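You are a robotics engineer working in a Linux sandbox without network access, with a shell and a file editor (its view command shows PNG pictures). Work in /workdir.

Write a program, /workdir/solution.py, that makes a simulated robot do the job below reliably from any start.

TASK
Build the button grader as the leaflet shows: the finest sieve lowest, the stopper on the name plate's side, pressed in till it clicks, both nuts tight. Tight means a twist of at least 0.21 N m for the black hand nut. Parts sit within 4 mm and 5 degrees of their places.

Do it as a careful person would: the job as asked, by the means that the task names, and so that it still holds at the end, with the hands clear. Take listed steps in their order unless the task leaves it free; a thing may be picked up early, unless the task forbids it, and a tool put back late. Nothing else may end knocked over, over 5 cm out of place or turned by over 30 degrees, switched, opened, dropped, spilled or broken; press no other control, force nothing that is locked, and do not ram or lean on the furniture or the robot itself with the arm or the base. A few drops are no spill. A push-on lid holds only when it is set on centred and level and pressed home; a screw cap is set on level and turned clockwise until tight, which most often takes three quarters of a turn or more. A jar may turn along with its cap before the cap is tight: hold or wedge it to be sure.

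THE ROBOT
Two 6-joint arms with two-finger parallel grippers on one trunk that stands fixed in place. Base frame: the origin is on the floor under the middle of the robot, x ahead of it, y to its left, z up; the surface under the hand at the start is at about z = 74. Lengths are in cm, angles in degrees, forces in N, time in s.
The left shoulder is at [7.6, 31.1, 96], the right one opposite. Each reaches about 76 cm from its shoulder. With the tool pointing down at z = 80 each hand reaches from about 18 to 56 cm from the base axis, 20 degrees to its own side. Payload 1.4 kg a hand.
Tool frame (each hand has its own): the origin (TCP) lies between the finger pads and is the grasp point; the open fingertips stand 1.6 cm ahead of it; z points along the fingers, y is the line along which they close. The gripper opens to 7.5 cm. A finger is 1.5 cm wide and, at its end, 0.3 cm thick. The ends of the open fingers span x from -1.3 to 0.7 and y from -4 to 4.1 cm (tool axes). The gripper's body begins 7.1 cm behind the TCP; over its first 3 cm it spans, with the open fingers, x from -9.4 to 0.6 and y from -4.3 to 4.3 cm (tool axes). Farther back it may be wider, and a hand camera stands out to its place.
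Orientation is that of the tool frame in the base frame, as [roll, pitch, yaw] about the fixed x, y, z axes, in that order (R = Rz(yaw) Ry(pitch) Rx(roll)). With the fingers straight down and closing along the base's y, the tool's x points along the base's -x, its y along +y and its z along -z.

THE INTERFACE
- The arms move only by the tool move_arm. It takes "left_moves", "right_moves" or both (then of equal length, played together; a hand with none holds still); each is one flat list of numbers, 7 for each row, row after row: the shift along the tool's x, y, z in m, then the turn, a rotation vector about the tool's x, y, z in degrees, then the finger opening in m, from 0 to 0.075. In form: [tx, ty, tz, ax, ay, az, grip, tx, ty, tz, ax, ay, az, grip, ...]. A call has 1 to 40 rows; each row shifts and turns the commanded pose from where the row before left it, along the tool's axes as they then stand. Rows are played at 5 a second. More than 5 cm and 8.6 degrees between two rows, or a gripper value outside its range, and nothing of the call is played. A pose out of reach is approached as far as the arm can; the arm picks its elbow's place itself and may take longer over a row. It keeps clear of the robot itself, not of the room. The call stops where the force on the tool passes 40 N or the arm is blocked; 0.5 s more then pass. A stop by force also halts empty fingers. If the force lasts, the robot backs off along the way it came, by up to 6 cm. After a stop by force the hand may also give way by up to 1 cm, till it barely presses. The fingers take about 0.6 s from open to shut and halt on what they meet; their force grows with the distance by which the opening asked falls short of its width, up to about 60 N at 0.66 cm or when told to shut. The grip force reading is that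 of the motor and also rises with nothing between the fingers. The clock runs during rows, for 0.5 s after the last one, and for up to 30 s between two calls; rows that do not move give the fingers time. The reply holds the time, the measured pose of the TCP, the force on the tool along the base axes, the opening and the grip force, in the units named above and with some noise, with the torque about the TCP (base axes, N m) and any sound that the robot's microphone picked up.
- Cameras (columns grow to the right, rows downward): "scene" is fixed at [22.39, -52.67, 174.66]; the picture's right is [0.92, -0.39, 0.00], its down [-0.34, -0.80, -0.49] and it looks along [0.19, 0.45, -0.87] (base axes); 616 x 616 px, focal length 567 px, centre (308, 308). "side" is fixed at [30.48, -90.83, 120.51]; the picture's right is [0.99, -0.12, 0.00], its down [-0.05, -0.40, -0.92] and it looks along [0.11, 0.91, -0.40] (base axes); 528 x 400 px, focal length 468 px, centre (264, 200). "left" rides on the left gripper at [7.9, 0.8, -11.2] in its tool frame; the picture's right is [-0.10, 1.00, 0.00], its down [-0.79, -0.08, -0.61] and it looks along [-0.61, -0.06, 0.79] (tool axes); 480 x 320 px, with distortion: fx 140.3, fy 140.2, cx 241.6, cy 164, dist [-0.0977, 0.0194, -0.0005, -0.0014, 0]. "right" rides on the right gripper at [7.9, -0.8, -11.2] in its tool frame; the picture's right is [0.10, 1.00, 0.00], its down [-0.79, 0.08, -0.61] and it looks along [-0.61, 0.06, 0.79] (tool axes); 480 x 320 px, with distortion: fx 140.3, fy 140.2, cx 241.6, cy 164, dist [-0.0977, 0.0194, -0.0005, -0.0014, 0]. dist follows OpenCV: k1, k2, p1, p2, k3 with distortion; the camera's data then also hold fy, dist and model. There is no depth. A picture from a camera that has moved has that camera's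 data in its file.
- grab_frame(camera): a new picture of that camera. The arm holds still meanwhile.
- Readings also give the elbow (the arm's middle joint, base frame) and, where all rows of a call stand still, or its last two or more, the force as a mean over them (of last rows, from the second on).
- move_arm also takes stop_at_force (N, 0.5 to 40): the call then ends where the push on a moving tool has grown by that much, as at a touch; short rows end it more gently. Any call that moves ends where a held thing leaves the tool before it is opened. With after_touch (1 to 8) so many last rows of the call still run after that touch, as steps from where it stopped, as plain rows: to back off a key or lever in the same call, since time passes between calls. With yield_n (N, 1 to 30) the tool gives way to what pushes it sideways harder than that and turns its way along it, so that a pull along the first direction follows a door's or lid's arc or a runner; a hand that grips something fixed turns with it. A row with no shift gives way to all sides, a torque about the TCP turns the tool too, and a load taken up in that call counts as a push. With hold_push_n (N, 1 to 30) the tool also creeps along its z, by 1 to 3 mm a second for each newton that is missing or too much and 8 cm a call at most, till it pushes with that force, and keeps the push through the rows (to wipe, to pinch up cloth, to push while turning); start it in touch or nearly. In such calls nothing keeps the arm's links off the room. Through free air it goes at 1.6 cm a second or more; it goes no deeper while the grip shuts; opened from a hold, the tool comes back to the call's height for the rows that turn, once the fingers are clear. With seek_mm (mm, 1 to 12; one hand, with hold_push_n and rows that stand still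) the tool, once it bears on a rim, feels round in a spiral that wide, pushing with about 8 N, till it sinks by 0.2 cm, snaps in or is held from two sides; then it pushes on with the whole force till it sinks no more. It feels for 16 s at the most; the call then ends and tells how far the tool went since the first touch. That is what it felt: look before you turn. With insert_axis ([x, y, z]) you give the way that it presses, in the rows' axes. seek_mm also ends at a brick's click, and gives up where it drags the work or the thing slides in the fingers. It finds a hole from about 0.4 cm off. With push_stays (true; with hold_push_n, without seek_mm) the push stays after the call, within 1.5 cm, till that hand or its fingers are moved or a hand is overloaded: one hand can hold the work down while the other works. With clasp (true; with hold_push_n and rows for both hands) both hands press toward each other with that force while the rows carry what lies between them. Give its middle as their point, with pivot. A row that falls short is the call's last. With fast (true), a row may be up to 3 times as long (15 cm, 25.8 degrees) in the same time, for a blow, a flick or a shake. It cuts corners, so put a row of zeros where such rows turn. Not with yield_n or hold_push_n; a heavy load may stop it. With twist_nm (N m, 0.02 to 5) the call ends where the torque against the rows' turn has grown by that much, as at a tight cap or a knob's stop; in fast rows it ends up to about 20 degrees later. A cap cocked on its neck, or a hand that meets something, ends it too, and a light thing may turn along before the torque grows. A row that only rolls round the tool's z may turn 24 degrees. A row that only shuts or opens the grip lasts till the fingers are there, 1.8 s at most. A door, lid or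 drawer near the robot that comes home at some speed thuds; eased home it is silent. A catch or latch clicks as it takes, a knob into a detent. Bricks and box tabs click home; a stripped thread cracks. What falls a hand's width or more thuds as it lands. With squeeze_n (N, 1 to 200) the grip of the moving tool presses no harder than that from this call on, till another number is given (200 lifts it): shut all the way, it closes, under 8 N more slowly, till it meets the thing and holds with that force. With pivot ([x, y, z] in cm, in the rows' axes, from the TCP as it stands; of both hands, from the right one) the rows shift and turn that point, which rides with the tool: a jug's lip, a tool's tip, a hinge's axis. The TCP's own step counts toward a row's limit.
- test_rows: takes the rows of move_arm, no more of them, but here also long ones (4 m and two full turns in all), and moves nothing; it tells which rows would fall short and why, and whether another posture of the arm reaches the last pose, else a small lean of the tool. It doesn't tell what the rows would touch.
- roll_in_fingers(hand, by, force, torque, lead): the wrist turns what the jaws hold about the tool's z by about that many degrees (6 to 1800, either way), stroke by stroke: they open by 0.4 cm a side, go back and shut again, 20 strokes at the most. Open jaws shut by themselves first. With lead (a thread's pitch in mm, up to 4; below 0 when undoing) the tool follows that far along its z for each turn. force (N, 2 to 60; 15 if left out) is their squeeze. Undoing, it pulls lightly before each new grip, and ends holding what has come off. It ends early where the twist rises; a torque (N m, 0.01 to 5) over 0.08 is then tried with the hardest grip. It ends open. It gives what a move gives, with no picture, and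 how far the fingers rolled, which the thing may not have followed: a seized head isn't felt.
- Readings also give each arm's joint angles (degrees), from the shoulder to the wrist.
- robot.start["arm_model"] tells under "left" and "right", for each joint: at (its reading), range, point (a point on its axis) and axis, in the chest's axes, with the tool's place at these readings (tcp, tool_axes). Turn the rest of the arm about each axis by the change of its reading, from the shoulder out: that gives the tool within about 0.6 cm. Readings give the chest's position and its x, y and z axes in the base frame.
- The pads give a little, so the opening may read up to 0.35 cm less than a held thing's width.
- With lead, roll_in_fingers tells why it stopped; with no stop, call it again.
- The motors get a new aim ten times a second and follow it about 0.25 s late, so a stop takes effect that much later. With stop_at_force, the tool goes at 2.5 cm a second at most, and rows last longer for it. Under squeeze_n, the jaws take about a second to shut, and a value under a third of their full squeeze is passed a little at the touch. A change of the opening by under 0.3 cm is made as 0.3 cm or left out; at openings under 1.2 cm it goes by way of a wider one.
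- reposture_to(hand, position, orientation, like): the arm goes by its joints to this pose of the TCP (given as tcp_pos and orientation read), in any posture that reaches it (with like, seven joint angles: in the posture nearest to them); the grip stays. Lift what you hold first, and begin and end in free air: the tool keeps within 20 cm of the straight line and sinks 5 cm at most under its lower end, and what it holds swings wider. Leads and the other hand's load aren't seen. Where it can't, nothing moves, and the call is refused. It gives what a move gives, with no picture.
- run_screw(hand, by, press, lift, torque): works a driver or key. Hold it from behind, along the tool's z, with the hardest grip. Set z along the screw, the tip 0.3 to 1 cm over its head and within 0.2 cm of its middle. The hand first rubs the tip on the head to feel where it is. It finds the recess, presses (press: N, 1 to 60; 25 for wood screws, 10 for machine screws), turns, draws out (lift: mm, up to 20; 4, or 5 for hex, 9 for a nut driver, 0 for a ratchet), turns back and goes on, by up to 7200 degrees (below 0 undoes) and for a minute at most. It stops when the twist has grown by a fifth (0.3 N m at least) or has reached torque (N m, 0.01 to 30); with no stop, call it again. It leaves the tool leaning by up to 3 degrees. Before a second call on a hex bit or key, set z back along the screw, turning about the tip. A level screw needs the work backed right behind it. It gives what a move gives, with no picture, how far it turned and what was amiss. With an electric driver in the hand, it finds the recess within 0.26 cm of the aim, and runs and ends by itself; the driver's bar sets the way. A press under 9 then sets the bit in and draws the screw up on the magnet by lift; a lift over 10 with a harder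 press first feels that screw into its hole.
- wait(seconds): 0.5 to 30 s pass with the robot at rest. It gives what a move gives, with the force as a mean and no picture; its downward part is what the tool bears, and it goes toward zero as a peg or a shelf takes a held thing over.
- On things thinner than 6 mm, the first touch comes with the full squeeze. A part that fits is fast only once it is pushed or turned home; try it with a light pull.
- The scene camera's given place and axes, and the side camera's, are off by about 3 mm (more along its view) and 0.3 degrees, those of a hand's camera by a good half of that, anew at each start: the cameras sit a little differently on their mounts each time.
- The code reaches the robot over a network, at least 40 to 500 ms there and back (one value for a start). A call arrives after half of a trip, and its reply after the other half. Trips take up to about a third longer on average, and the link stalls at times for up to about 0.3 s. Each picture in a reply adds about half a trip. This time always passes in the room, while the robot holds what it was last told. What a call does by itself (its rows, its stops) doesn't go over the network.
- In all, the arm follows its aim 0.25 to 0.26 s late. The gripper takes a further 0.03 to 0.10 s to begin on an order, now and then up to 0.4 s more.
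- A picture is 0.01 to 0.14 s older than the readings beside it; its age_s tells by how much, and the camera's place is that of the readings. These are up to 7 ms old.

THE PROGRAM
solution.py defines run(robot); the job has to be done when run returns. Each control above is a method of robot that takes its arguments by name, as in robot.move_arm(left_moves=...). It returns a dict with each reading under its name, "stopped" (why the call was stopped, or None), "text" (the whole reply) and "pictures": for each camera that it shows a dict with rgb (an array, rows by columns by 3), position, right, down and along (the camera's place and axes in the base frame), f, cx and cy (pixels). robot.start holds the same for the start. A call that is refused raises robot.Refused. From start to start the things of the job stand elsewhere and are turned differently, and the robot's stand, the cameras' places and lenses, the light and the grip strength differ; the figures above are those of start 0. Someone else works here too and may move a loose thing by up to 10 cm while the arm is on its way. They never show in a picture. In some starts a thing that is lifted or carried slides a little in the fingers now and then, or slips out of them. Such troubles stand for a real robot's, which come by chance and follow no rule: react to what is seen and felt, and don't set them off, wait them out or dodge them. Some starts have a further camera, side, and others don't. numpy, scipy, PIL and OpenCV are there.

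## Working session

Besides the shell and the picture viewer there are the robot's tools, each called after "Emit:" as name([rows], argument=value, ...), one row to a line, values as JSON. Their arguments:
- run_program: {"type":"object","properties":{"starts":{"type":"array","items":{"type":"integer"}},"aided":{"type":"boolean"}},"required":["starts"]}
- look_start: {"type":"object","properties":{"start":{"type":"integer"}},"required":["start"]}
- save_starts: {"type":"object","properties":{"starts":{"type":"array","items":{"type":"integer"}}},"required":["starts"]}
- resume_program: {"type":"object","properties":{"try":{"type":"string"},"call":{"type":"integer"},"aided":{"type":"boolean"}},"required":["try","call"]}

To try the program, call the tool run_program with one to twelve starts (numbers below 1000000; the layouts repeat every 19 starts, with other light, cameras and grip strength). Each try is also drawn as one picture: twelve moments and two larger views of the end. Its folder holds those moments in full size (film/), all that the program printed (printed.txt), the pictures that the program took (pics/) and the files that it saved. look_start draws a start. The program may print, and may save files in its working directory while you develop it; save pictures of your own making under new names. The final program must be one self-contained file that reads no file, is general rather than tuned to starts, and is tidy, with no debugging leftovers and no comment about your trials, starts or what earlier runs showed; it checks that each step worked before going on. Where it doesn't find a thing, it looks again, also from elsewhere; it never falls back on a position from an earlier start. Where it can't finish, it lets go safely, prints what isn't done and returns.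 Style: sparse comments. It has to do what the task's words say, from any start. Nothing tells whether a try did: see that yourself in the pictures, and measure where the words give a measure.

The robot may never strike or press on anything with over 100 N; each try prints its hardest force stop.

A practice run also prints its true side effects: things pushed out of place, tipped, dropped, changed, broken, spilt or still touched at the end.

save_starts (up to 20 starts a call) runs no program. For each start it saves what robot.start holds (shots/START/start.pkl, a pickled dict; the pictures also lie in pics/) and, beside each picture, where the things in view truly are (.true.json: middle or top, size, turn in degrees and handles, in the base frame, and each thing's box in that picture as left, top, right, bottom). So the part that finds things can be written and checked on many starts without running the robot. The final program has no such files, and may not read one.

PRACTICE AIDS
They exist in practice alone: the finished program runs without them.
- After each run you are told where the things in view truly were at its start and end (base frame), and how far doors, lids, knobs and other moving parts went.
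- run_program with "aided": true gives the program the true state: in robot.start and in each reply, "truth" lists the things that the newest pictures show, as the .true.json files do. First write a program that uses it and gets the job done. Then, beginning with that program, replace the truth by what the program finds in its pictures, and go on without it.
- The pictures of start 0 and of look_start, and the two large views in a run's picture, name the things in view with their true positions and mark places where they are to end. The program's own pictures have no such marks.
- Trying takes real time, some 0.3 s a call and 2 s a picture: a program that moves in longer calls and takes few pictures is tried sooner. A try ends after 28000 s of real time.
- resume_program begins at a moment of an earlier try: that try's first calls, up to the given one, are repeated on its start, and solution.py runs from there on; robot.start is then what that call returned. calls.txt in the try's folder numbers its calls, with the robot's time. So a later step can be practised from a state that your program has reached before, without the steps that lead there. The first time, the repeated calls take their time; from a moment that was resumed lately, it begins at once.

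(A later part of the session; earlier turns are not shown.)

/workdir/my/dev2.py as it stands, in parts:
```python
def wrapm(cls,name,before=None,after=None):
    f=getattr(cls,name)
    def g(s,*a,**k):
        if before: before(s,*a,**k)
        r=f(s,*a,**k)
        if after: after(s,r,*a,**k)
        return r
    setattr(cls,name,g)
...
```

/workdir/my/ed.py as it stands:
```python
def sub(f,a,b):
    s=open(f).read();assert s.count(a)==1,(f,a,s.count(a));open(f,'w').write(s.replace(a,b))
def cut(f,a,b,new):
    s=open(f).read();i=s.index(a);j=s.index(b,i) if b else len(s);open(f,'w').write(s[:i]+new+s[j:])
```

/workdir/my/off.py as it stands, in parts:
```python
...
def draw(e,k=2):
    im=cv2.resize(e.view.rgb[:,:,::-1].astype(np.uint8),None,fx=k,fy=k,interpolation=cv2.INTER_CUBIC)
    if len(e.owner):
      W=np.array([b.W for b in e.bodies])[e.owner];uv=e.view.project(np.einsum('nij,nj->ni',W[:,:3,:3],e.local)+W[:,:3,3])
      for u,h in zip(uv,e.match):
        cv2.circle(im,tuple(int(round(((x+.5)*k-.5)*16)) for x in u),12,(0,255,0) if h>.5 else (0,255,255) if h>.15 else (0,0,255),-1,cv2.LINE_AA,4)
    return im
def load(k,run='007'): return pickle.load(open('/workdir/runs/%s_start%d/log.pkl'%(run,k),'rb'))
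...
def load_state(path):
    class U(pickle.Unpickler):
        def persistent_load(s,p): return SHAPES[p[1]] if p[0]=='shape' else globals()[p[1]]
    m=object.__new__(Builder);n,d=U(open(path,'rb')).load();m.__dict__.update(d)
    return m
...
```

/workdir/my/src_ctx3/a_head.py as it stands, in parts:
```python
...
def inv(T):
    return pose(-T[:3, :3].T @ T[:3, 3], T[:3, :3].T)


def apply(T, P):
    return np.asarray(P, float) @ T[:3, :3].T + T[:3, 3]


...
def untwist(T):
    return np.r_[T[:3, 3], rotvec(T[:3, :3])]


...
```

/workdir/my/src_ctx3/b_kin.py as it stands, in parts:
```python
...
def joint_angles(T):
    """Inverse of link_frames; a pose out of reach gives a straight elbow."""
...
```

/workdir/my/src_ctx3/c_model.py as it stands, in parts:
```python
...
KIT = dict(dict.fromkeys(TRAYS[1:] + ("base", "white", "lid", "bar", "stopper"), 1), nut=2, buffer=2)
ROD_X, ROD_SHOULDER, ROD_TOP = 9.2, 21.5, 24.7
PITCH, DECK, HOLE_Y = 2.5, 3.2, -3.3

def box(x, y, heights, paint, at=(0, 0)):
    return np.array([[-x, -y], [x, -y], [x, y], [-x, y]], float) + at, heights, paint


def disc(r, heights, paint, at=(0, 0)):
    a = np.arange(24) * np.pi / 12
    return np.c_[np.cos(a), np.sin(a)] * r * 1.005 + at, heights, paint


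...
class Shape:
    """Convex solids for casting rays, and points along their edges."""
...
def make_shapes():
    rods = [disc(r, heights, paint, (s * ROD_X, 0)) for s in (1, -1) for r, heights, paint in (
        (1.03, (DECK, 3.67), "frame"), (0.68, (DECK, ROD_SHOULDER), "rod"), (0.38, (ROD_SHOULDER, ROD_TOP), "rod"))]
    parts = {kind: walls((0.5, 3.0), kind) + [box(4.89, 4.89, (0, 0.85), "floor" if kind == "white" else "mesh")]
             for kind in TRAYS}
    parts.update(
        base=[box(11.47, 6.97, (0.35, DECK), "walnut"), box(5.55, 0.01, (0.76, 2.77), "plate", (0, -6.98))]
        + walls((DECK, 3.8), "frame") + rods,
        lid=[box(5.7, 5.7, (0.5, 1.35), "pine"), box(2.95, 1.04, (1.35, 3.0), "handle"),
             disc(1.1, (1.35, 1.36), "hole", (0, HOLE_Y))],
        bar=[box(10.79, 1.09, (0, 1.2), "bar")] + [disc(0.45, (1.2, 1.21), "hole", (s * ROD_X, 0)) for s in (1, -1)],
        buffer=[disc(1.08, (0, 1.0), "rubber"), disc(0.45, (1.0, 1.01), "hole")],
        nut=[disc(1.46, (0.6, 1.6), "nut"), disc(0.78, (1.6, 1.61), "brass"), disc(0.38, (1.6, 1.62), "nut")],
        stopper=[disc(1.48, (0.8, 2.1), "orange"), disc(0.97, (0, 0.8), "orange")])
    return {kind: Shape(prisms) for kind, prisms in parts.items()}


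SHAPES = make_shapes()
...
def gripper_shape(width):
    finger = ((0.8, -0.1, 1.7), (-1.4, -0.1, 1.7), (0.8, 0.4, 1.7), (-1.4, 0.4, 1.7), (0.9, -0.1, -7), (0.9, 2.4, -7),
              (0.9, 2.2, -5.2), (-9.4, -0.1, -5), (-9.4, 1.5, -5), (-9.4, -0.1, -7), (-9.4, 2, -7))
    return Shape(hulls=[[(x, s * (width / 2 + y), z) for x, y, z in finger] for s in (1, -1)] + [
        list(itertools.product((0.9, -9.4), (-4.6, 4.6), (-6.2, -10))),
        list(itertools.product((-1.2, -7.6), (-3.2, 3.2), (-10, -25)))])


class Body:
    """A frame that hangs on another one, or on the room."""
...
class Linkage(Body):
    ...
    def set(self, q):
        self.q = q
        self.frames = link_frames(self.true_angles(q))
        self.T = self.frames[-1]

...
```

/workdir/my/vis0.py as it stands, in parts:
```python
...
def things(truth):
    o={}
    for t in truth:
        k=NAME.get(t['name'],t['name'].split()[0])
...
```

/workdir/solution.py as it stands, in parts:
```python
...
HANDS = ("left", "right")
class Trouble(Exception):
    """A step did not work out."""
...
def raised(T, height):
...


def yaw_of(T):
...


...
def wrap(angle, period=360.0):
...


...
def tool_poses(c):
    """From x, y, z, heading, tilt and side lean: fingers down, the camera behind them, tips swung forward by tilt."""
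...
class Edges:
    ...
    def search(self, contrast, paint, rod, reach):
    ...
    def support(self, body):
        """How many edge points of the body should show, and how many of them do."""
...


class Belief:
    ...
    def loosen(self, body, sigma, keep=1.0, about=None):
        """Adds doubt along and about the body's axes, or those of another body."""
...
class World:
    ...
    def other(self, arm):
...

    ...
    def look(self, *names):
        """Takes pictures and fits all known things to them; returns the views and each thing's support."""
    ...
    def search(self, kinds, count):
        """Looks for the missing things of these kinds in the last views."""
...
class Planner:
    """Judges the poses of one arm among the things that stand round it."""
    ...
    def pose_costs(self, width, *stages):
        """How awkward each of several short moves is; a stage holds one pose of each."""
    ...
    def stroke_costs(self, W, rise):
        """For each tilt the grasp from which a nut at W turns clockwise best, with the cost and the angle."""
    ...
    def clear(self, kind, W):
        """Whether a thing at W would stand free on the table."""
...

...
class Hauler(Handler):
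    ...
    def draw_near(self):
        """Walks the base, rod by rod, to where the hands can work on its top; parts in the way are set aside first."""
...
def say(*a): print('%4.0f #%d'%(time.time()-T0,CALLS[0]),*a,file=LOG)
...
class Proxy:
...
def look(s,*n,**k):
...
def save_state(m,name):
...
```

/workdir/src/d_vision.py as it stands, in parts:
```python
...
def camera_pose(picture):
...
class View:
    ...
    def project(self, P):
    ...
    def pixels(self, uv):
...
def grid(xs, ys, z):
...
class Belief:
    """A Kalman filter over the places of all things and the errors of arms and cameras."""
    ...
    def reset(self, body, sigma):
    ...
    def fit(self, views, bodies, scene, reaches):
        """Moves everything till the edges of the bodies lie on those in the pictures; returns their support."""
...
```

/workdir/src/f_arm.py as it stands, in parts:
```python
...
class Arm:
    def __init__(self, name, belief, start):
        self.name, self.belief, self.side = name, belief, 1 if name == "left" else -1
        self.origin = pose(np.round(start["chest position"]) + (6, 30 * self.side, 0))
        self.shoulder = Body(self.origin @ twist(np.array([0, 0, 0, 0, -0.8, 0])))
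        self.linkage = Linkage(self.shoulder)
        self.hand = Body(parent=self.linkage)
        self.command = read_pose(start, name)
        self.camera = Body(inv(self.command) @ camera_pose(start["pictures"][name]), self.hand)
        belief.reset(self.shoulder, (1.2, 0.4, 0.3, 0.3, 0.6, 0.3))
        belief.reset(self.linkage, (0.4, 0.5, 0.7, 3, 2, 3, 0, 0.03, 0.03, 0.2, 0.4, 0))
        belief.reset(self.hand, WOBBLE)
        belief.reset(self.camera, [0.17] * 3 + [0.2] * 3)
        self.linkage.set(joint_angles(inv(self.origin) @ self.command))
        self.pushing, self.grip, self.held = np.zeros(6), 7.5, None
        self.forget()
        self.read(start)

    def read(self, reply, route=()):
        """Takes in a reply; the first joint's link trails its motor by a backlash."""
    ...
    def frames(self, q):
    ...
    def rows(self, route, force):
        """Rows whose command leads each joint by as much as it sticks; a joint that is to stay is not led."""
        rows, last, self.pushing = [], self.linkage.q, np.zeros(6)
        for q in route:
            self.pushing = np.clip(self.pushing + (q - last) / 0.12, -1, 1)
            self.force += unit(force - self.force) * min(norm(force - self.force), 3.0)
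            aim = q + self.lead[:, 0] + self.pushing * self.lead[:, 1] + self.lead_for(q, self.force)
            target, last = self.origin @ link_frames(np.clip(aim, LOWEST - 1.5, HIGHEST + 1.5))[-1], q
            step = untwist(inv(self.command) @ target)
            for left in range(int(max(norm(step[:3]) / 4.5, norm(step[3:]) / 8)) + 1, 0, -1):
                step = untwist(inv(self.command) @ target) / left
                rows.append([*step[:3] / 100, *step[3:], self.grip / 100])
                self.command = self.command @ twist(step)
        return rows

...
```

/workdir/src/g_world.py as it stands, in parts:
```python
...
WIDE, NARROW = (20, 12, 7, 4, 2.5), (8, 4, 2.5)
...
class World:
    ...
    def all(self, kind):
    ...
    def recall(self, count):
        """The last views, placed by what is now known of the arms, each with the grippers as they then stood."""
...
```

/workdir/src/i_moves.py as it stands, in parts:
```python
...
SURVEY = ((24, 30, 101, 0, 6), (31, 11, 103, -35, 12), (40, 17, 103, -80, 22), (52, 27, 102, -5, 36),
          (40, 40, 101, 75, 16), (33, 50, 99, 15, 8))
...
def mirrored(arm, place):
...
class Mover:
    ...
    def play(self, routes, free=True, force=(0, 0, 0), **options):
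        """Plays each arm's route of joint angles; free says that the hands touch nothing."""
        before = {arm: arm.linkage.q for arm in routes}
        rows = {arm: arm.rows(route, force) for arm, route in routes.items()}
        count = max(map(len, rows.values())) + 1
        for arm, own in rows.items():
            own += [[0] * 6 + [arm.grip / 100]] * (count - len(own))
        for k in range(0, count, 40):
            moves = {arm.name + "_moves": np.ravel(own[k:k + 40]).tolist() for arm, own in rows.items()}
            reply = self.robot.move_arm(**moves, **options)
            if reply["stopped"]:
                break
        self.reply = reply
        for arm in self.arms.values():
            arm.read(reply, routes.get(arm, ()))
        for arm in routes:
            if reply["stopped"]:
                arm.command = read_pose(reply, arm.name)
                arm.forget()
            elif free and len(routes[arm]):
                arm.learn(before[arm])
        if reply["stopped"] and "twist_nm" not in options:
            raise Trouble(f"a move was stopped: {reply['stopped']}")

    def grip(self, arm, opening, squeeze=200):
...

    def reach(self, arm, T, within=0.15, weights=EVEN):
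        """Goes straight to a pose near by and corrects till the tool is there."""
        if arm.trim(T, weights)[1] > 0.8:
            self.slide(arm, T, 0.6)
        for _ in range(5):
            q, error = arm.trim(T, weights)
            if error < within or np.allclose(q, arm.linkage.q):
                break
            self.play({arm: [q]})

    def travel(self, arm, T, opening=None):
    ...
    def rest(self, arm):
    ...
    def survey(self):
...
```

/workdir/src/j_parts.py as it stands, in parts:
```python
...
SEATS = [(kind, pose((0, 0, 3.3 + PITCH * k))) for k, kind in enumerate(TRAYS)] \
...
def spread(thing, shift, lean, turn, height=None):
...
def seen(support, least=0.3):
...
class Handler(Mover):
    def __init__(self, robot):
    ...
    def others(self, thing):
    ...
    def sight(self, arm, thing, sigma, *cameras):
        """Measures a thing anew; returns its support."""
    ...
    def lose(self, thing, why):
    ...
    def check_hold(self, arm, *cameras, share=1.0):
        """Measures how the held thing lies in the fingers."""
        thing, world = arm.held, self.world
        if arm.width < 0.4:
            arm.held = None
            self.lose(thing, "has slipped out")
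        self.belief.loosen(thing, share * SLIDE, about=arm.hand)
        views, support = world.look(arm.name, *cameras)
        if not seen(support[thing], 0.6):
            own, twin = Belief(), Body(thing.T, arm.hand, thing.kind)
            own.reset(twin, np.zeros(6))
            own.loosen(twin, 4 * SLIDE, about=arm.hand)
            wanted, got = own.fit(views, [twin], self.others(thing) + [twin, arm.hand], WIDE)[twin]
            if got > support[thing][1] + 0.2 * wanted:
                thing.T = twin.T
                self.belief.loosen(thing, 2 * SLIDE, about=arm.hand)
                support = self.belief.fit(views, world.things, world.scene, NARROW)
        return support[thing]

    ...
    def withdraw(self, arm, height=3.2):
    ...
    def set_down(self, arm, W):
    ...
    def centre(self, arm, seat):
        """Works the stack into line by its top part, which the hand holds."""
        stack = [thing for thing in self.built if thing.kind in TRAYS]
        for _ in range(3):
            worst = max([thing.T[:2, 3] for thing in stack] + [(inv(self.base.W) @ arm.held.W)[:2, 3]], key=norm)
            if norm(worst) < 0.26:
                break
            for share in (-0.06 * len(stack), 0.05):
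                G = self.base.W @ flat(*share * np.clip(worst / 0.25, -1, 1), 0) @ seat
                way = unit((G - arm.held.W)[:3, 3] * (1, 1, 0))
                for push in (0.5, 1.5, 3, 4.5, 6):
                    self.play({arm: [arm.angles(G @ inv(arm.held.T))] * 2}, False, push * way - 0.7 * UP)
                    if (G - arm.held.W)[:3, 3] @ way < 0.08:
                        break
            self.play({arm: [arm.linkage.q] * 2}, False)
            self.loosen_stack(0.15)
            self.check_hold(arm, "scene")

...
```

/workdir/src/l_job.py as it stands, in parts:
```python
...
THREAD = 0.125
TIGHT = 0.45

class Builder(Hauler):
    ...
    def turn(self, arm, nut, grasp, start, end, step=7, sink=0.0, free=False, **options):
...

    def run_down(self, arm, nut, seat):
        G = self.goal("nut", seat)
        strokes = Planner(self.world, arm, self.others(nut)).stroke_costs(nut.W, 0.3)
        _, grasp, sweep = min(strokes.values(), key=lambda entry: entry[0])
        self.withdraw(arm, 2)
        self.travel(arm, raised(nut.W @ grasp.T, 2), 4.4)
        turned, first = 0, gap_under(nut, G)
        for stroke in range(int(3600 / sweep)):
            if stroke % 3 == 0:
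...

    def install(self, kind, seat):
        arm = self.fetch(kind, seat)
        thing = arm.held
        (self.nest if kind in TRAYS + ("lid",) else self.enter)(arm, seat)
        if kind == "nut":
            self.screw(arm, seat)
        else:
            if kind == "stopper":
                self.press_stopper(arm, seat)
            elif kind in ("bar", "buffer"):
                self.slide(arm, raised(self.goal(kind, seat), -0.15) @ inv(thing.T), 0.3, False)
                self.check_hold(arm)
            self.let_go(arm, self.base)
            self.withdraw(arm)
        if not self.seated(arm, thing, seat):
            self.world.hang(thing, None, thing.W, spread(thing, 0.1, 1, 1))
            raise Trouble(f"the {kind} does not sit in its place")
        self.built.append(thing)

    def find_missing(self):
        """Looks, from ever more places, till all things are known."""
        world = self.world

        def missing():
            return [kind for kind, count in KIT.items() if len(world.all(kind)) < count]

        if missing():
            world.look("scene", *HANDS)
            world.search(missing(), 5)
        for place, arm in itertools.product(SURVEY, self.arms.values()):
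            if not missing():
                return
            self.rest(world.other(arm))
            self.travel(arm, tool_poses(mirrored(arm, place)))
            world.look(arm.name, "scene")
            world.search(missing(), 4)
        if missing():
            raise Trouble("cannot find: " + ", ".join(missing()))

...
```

View /tmp/a.png

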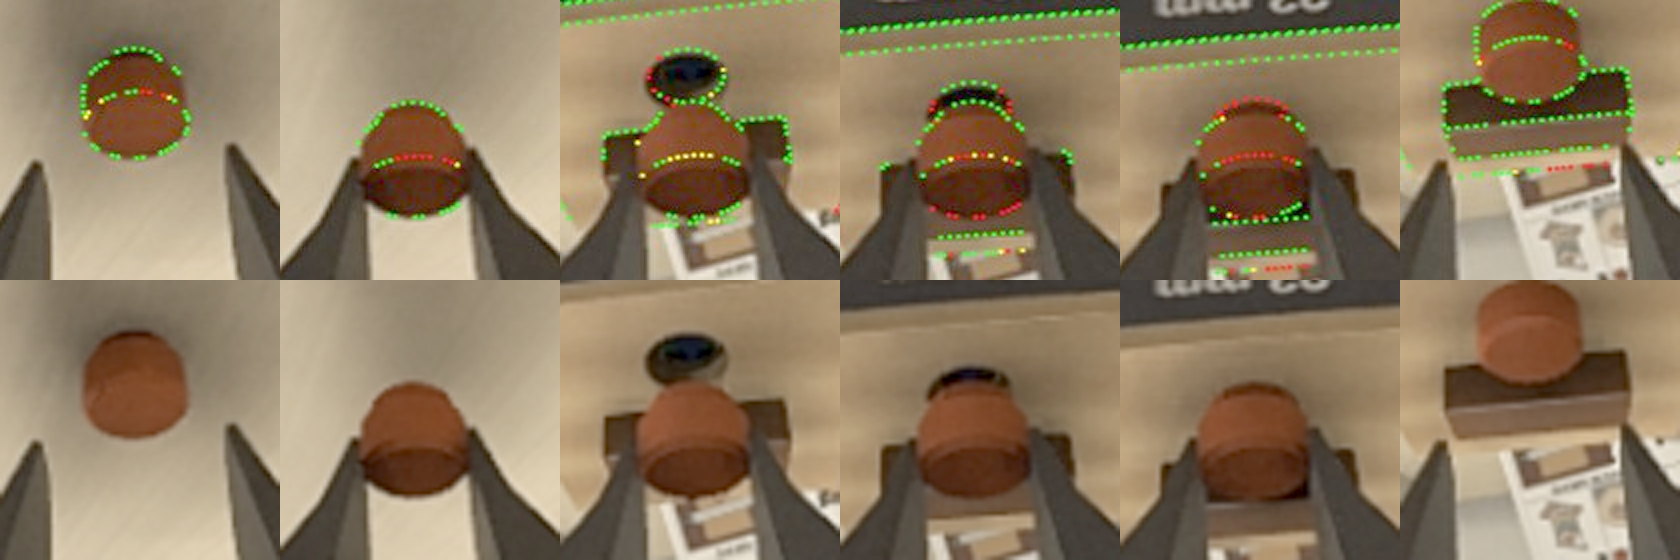

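```bash
cd /workdir && cat my/off.py; cat runs/029_start7/pics/416_left.json | tr -d ' \n' | cut -c1-500; ls runs/029_start7/pics | grep true | head -3; ls shots | tr '\n' ' '; ls shots/0 shots/0/pics
```

```text
import pickle,time,sys,glob,json
for f in sorted(glob.glob('/workdir/src/*.py')): exec(compile(open(f).read(),f,'exec'))
np.set_printoptions(precision=2,suppress=True,linewidth=170)
NAME={'grader base':'base','white catch pan':'white','wooden lid':'lid','cross bar':'bar','rubber buffer':'buffer','orange stopper':'stopper','black hand nut':'nut'}
def true_things(truths):
    o={}
    for truth in truths:
      for t in truth:
        k=NAME.get(t['name'],t['name'].split()[0])
        if k in SHAPES and 'box' not in t['name']: o[(k,tuple(t['centre']))]=Body(flat(*t['centre'][:2],TABLE,t['yaw']),None,k)
    return list(o.values())
def draw(e,k=2):
    im=cv2.resize(e.view.rgb[:,:,::-1].astype(np.uint8),None,fx=k,fy=k,interpolation=cv2.INTER_CUBIC)
    if len(e.owner):
      W=np.array([b.W for b in e.bodies])[e.owner];uv=e.view.project(np.einsum('nij,nj->ni',W[:,:3,:3],e.local)+W[:,:3,3])
      for u,h in zip(uv,e.match):
        cv2.circle(im,tuple(int(round(((x+.5)*k-.5)*16)) for x in u),12,(0,255,0) if h>.5 else (0,255,255) if h>.15 else (0,0,255),-1,cv2.LINE_AA,4)
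    return im
def load(k,run='007'): return pickle.load(open('/workdir/runs/%s_start%d/log.pkl'%(run,k),'rb'))
def truth_builder(k):
    class Rb: start=pickle.load(open('/workdir/shots/%d/start.pkl'%k,'rb'))
    m=Builder(Rb);w=m.world;tr=[json.load(open(f)) for f in glob.glob('/workdir/shots/%d/pics/*.true.json'%k)]
    w.things=true_things([t if isinstance(t,list) else t['things'] for t in tr])
    for b in w.things: w.belief.reset(b,FLAT)
    m.base=w.all('base')[0]
    return m
def load_state(path):
    class U(pickle.Unpickler):
        def persistent_load(s,p): return SHAPES[p[1]] if p[0]=='shape' else globals()[p[1]]
    m=object.__new__(Builder);n,d=U(open(path,'rb')).load();m.__dict__.update(d)
    return m
def xy(T): return np.r_[T[:2,3],yaw_of(T)].round(1)
{"position":[26.78,3.69,104.91],"right":[0.3771,0.9218,0.0894],"down":[0.3159,-0.2187,0.9233],"along":[0.8707,-0.3199,-0.3736],"f":140.3,"cx":241.6,"cy":164.0,"fy":140.2,"dist":[-0.0977,0.0194,-0.0005,-0.0014,0],"model":"radial","age_s":0.044}
0 1 10 11 12 13 14 15 16 17 18 2 3 4 5 6 7 8 9 shots/0:
pics
start.pkl

shots/0/pics:
000_left.json
000_left.png
000_left.true.json
000_right.json
000_right.png
000_right.true.json
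000_scene.json
000_scene.png
000_scene.true.json
000_side.json
000_side.png
000_side.true.json
```

```bash
cd /workdir && export OMP_NUM_THREADS=1 OPENBLAS_NUM_THREADS=1 && cat > /tmp/f.py <<'E'
exec(open('my/off.py').read())
m=load_state('runs/029_start7/step7.pkl');w=m.world
lid=w.all('lid')[0];print('lid T',untwist(lid.T))
def pic(n,cam='left'):
    p=json.load(open('runs/029_start7/pics/%d_%s.json'%(n,cam)));p['rgb']=cv2.imread('runs/029_start7/pics/%d_%s.png'%(n,cam))[:,:,::-1];return p
# hole: views from the state (lid pictures) and 416
views=[v for v,h in w.recall(2) if v.rgb.shape[0]==320]
p=pic(416);cam=Body(camera_pose(p));arm=w.arms['left']
q=joint_angles(inv(arm.origin)@cam.T@inv(arm.camera.T));cam.T=arm.frames(q)[-1]@arm.camera.T;views.append(View(p,cam))
SHAPES['lid']=lid.shape=Shape([box(5.7,5.7,(.5,1.35),'pine'),box(2.95,1.04,(1.35,3.),'handle')])
st=[t for t in w.things if t.parent is m.base]+[m.base]
out=[]
for v in views:
    b=Belief();b.reset(v.camera,[1]*3+[2]*3);s=b.fit([v],st,st,WIDE);print('lid',s[lid])
    # rectify the top of the lid
    P=apply(lid.W,grid(np.arange(-3,3,.02),np.arange(-6,0,.02),1.35));im=v.pixels(v.project(P))[:,:,::-1].clip(0,255);im=(255*(im/255)**.6).astype(np.uint8).copy()
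    cv2.circle(im,(150,150),60,(0,255,0),1);cv2.circle(im,(135,150),55,(0,0,255),1);out.append(im)
cv2.imwrite('/tmp/a.png',cv2.resize(np.hstack(out),None,fx=1.3,fy=1.3))
E
python3 /tmp/f.py
```

```text
lid T [-0.18  0.08 18.33  0.11 -0.16  0.26]Traceback (most recent call last):
  File "/tmp/f.py", line 14, in <module>
    b=Belief();b.reset(v.camera,[1]*3+[2]*3);s=b.fit([v],st,st,WIDE);print('lid',s[lid])
                                               ~~~~~^^^^^^^^^^^^^^^^
  File "/workdir/src/d_vision.py", line 231, in fit
    soften = trust * np.linalg.inv(np.eye(6) + A @ motions[body] @ slack @ motions[body].T)
                                                   ~~~~~~~^^^^^^
KeyError: <__main__.Body object at 0x7fb5dfe32350>
```

View /tmp/a.png

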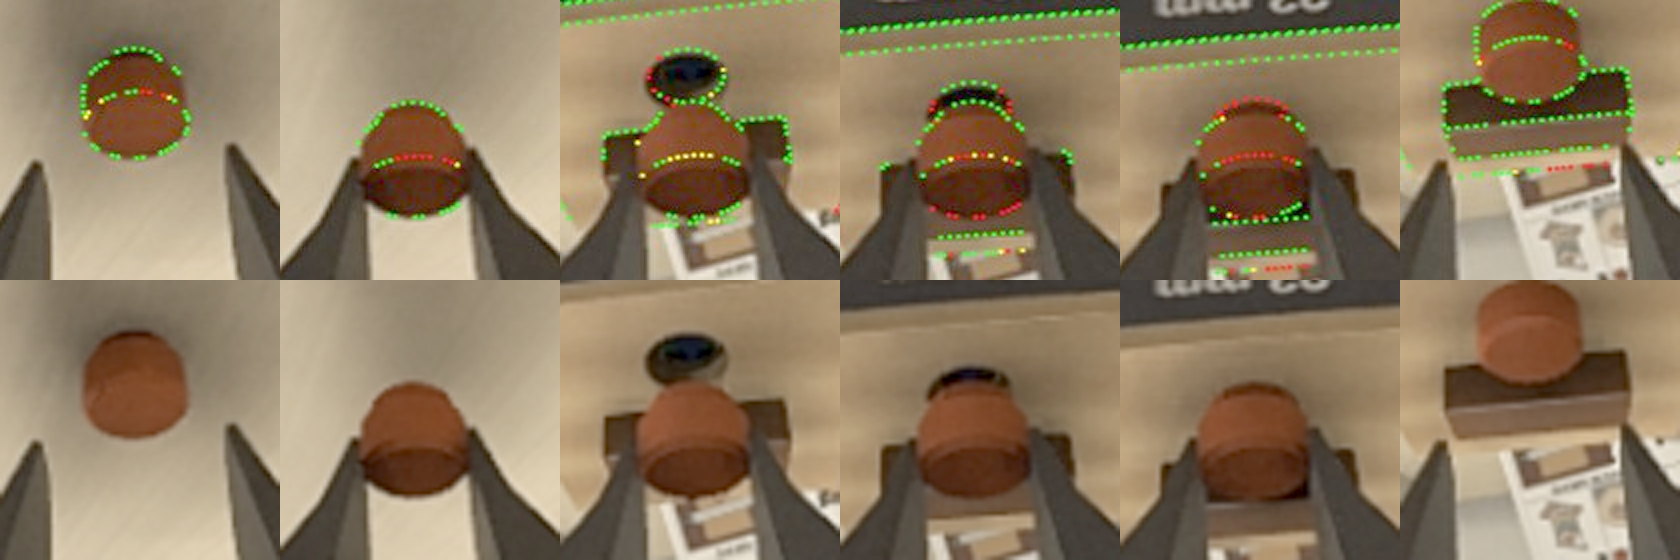

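```bash
cd /workdir && export OMP_NUM_THREADS=1 OPENBLAS_NUM_THREADS=1 && sed -i 's/b=Belief();b.reset(v.camera,\[1\]\*3+\[2\]\*3);/b=Belief();b.reset(v.camera,[1]*3+[2]*3);[b.reset(t,[.03]*6) for t in st];/' /tmp/f.py && python3 /tmp/f.py
```

```text
lid T [-0.18  0.08 18.33  0.11 -0.16  0.26]
lid [244.  225.7]
lid [220.   165.28]
```

View /tmp/a.png

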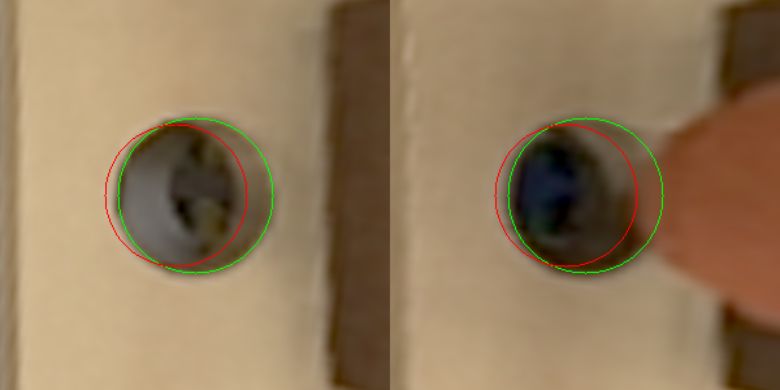

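```bash
cd /workdir && export OMP_NUM_THREADS=1 OPENBLAS_NUM_THREADS=1 && sed -i 's/PITCH, DECK, HOLE_Y = 2.5, 3.2, -3.3/PITCH, DECK, HOLE_Y = 2.5, 3.2, -3.0/; s/disc(1.1, (1.35, 1.36), "hole", (0, HOLE_Y))/disc(1.2, (1.35, 1.36), "hole", (0, HOLE_Y))/' src/c_model.py && cat > /tmp/f.py <<'E'
exec(open('my/off.py').read())
def pic(r,n,cam='left'):
    p=json.load(open('runs/%s_start7/pics/%d_%s.json'%(r,n,cam)));p['rgb']=cv2.imread('runs/%s_start7/pics/%d_%s.png'%(r,n,cam))[:,:,::-1];return p
m=load_state('runs/029_start7/step7.pkl');w=m.world;arm=w.arms['left']
sp=w.all('stopper')[0]
def view(n,width):
    p=pic('029',n);cam=Body(camera_pose(p));q=joint_angles(inv(arm.origin)@cam.T@inv(arm.camera.T));H=arm.frames(q)[-1];cam.T=H@arm.camera.T
    return View(p,cam),Body(H,shape=gripper_shape(width))
cases=[]
for n,wd in ((402,4.8),(404,4.8),(407,4.8),(411,2.7)):
    v,h=view(n,wd);cases.append((v,h,sp.W,[.3,.3,.04,.3,.3,0]))
T=inv(h.W)@sp.W
for n in (413,):
    v,h=view(n,2.7);cases.append((v,h,h.W@T,[.3,.3,.1,.5,.5,0]))
def score(pr,show=False):
    sh=Shape(pr);tot=np.zeros(2);ims=[]
    for v,h,W,sg in cases:
        t=Body(W.copy(),shape=sh);b=Belief();b.reset(t,sg);s=b.fit([v],[t],[t,h],WIDE)[t];tot+=s
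        if show:
            u=v.project(apply(t.W,sh.middle)).astype(int)*4;ims.append(draw(b.edges[0],4)[u[1]-100:u[1]+100,u[0]-100:u[0]+100])
    return tot,ims
def mk(r,a,b,r2,c,r3): return [disc(r,(a,b),'orange'),disc(r3,(0,a),'orange')]+([disc(r2,(b,c),'orange')] if c>b else [])
print('old',score(mk(1.48,.8,2.1,1,0,.97))[0])
x=np.array([1.48,.8,1.9,1.3,2.2,.97]);f=lambda x:(lambda t:t[1]-.6*t[0])(score(mk(*x))[0]);best=f(x)
for it in range(3):
  for k in range(6):
    for d in (.05,-.05,.1,-.1):
        y=x.copy();y[k]+=d;s=f(y)
        if s>best: best,x=s,y
  print(x,best,score(mk(*x))[0])
cv2.imwrite('/tmp/a.png',np.vstack([np.hstack(score(mk(*x),1)[1]),np.hstack(score(mk(1.48,.8,2.1,1,0,.97),1)[1])]))
E
python3 /tmp/f.py
```

```text
old [185.   152.27]
[1.48 0.8  1.9  1.3  2.2  1.07] 42.092942454674414 [298.   220.89]
[1.48 0.85 2.   1.25 2.05 1.07] 54.23248853222445 [193.   170.03]
[1.48 0.8  2.   1.4  2.05 1.07] 73.5262787945324 [247.   221.73]
```

View /tmp/a.png

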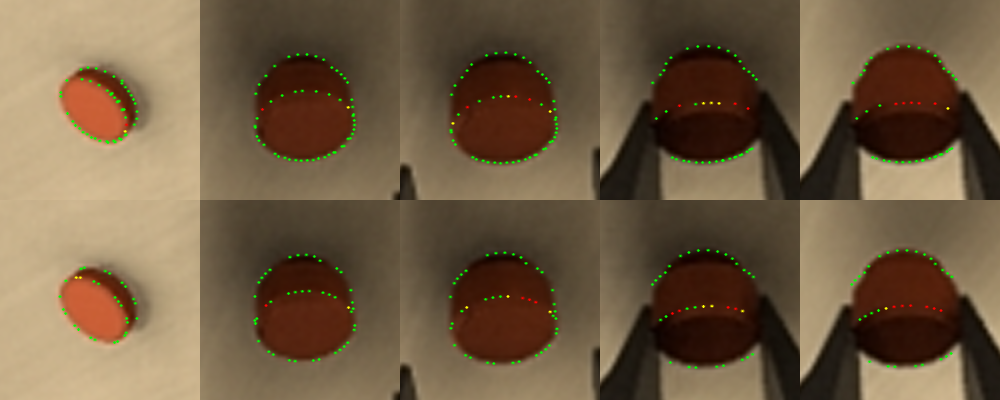

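```bash
cd /workdir && cat > /tmp/e.py <<'E'
exec(open('my/ed.py').read())
sub('src/c_model.py','disc(1.48, (0.8, 2.1), "orange"), disc(0.97, (0, 0.8), "orange")','disc(1.48, (0.8, 2.02), "orange"), disc(1.07, (0, 0.8), "orange")')
f='src/f_arm.py'
sub(f,"self.pushing, self.grip, self.held = np.zeros(6), 7.5, None","self.pushing, self.grip, self.last_grip, self.held = np.zeros(6), 7.5, 7.5, None")
sub(f,"""        rows, last, self.pushing = [], self.linkage.q, np.zeros(6)
""","""        rows = [[0] * 6 + [self.grip / 100]] * 2 * (self.grip != self.last_grip)
        last, self.pushing, self.last_grip = self.linkage.q, np.zeros(6), self.grip
""")
f='src/i_moves.py'
cut(f,"        for _ in range(3):\n            width = arm.width","    def reach(","""        width = opening
        for _ in range(3):
            if abs(arm.width - width) < 0.1:
                break
            width = arm.width
            self.play({arm: []})

""")
sub(f,'''        if reply["stopped"] and "twist_nm" not in options:''','''        if reply["stopped"] and not ("twist_nm" in options and "torque" in reply["stopped"]):''')
f='src/j_parts.py'
sub(f,"        if not seen(support[thing], 0.6):","        if share == 1 and not seen(support[thing], 0.6):")
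f='src/l_job.py'
cut(f,"    def run_down(","    def install(",'''    def wind(self, arm, nut, grasp, at, end):
        """Turns on in small steps while the nut resists; returns the angle reached and whether the nut is tight."""
        twists = [0.3, 0.3]
        while at > end - 4 and max(twists[-3:]) > 0.2:
            self.turn(arm, nut, grasp, at, at - 3, 1.5)
            at -= 3
            twists.append(arm.torque[2])
            if np.mean(twists[-2:]) > TIGHT and len(twists) > 3:
                return at, True
        return at, False

    def run_down(self, arm, nut, seat):
        strokes = Planner(self.world, arm, self.others(nut)).stroke_costs(nut.W, 0.3)
        _, grasp, sweep = min(strokes.values(), key=lambda entry: entry[0])
        self.withdraw(arm, 2)
        self.travel(arm, raised(nut.W @ grasp.T, 2), 4.4)
        for stroke in range(int(3600 / sweep)):
            if stroke % 4 == 0:
                self.belief.loosen(self.base, spread(self.base, 0.03, 0, 0.15, 0))
                if not seen(self.sight(arm, nut, spread(nut, 0, 0, 0, 0.04))):
                    self.lose(nut, "is not on its rod")
            self.reach(arm, nut.W @ grasp.T, 0.22)
            arm.grip = 0
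            self.turn(arm, nut, grasp.T, 0, -sweep, sink=0.1, twist_nm=0.25)
            at, tight = float(np.clip(wrap(yaw_of(inv(nut.W) @ arm.hand.W @ inv(grasp.T))), -sweep, 0)), False
            if self.reply["stopped"] or arm.torque[2] > 0.25:
                at, tight = self.wind(arm, nut, grasp.T, at, -sweep)
                self.turn(arm, nut, grasp.T, at, at + 2)
            nut.T = raised(nut.T, THREAD * at / 360)
            if tight:
                self.grip(arm, 4.4)
                self.withdraw(arm, 2)
                return
            arm.grip = 4.4
            self.turn(arm, nut, grasp.T, at, 0, free=True)
        raise Trouble("the nut did not come tight")

''')
sub(f,"TIGHT = 0.45","TIGHT = 0.43")
cut(f,"    def find_missing(",None,'''    def find_missing(self, wanted):
        """Looks for all missing things, and for those now wanted from ever more places."""
        world = self.world

        def missing():
            return [kind for kind, count in KIT.items() if len(world.all(kind)) < count]

        if missing():
            world.look("scene", *HANDS)
            world.search(missing(), 5)
        for place, arm in itertools.product(SURVEY, self.arms.values()):
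            if not set(wanted) & set(missing()):
                return
            self.rest(world.other(arm))
            self.travel(arm, tool_poses(mirrored(arm, place)))
            world.look(arm.name, "scene")
            world.search(missing(), 4)
        if set(wanted) & set(missing()):
            raise Trouble("cannot find: " + ", ".join(missing()))

    def recover(self):
        """Empties the hands and lifts them clear."""
        for arm in self.arms.values():
            thing = arm.held
            if thing and arm.width > 0.4:
                self.withdraw(arm, 4)
                spots = self.spots(thing, self.others(thing), 30)
                T = np.array(spots) @ inv(thing.T)
                costs = Planner(self.world, arm).pose_costs(arm.width + 1.7, T, raised(T, 3))
                self.set_down(arm, spots[costs.argmin()])
            elif thing:
                arm.held = None
                self.world.things.remove(thing)
            if arm.grip == 0:
                self.grip(arm, min(arm.width + 2, 7.5))
                self.withdraw(arm)

    def step(self):
        kind, seat = SEATS[len(self.built)]
        self.find_missing(("base", kind))
        self.base = self.world.all("base")[0]
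        if kind == "lid":
            self.draw_near()
        self.install(kind, seat)

    def build(self):
        self.survey()
        setbacks = collections.Counter()
        while len(self.built) < len(SEATS):
            try:
                if setbacks[len(self.built)]:
                    self.recover()
                self.step()
            except Trouble as trouble:
                print("Setback:", trouble)
                setbacks[len(self.built)] += 1
                if setbacks[len(self.built)] > 4:
                    raise
        for arm in self.arms.values():
            self.rest(arm)
''')
E
python3 /tmp/e.py && cat >> my/dev2.py <<'E'
def all_true(s):
    s.robot.grab_frame(camera='scene')
    say('  truth',*['%s %s %s/%s;'%(t['name'].split()[-1] if 'sieve' not in t['name'] else t['name'].split()[0],np.round(t['centre'],1).tolist(),t['yaw'],t.get('tilt')) for t in (s.robot.truth or []) if 'box' not in t['name'] and (t.get('tilt') or 0)>4])
_init=Trouble.__init__
def _t(s,*a): say('TROUBLE',*a);Exception.__init__(s,*a)
Trouble.__init__=_t
wrapm(Builder,'recover',lambda s:(save_state(s,'rec%d'%CALLS[0]),say('recover')))
wrapm(World,'search',None,lambda s,r,k,c:say('search',[x for x in KIT if len(s.all(x))<KIT[x]]))
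E
cat > my/r1.py <<'E'
def run(robot):
    m=Builder(Proxy(robot))
    try:
        m.build();say('DONE');print('DONE')
    except Exception: say(traceback.format_exc());print(traceback.format_exc()[-150:])
E
./mk.sh my/r1.py; python3 -c "import ast;ast.parse(open('solution.py').read())"
```

```text
(no output)
```

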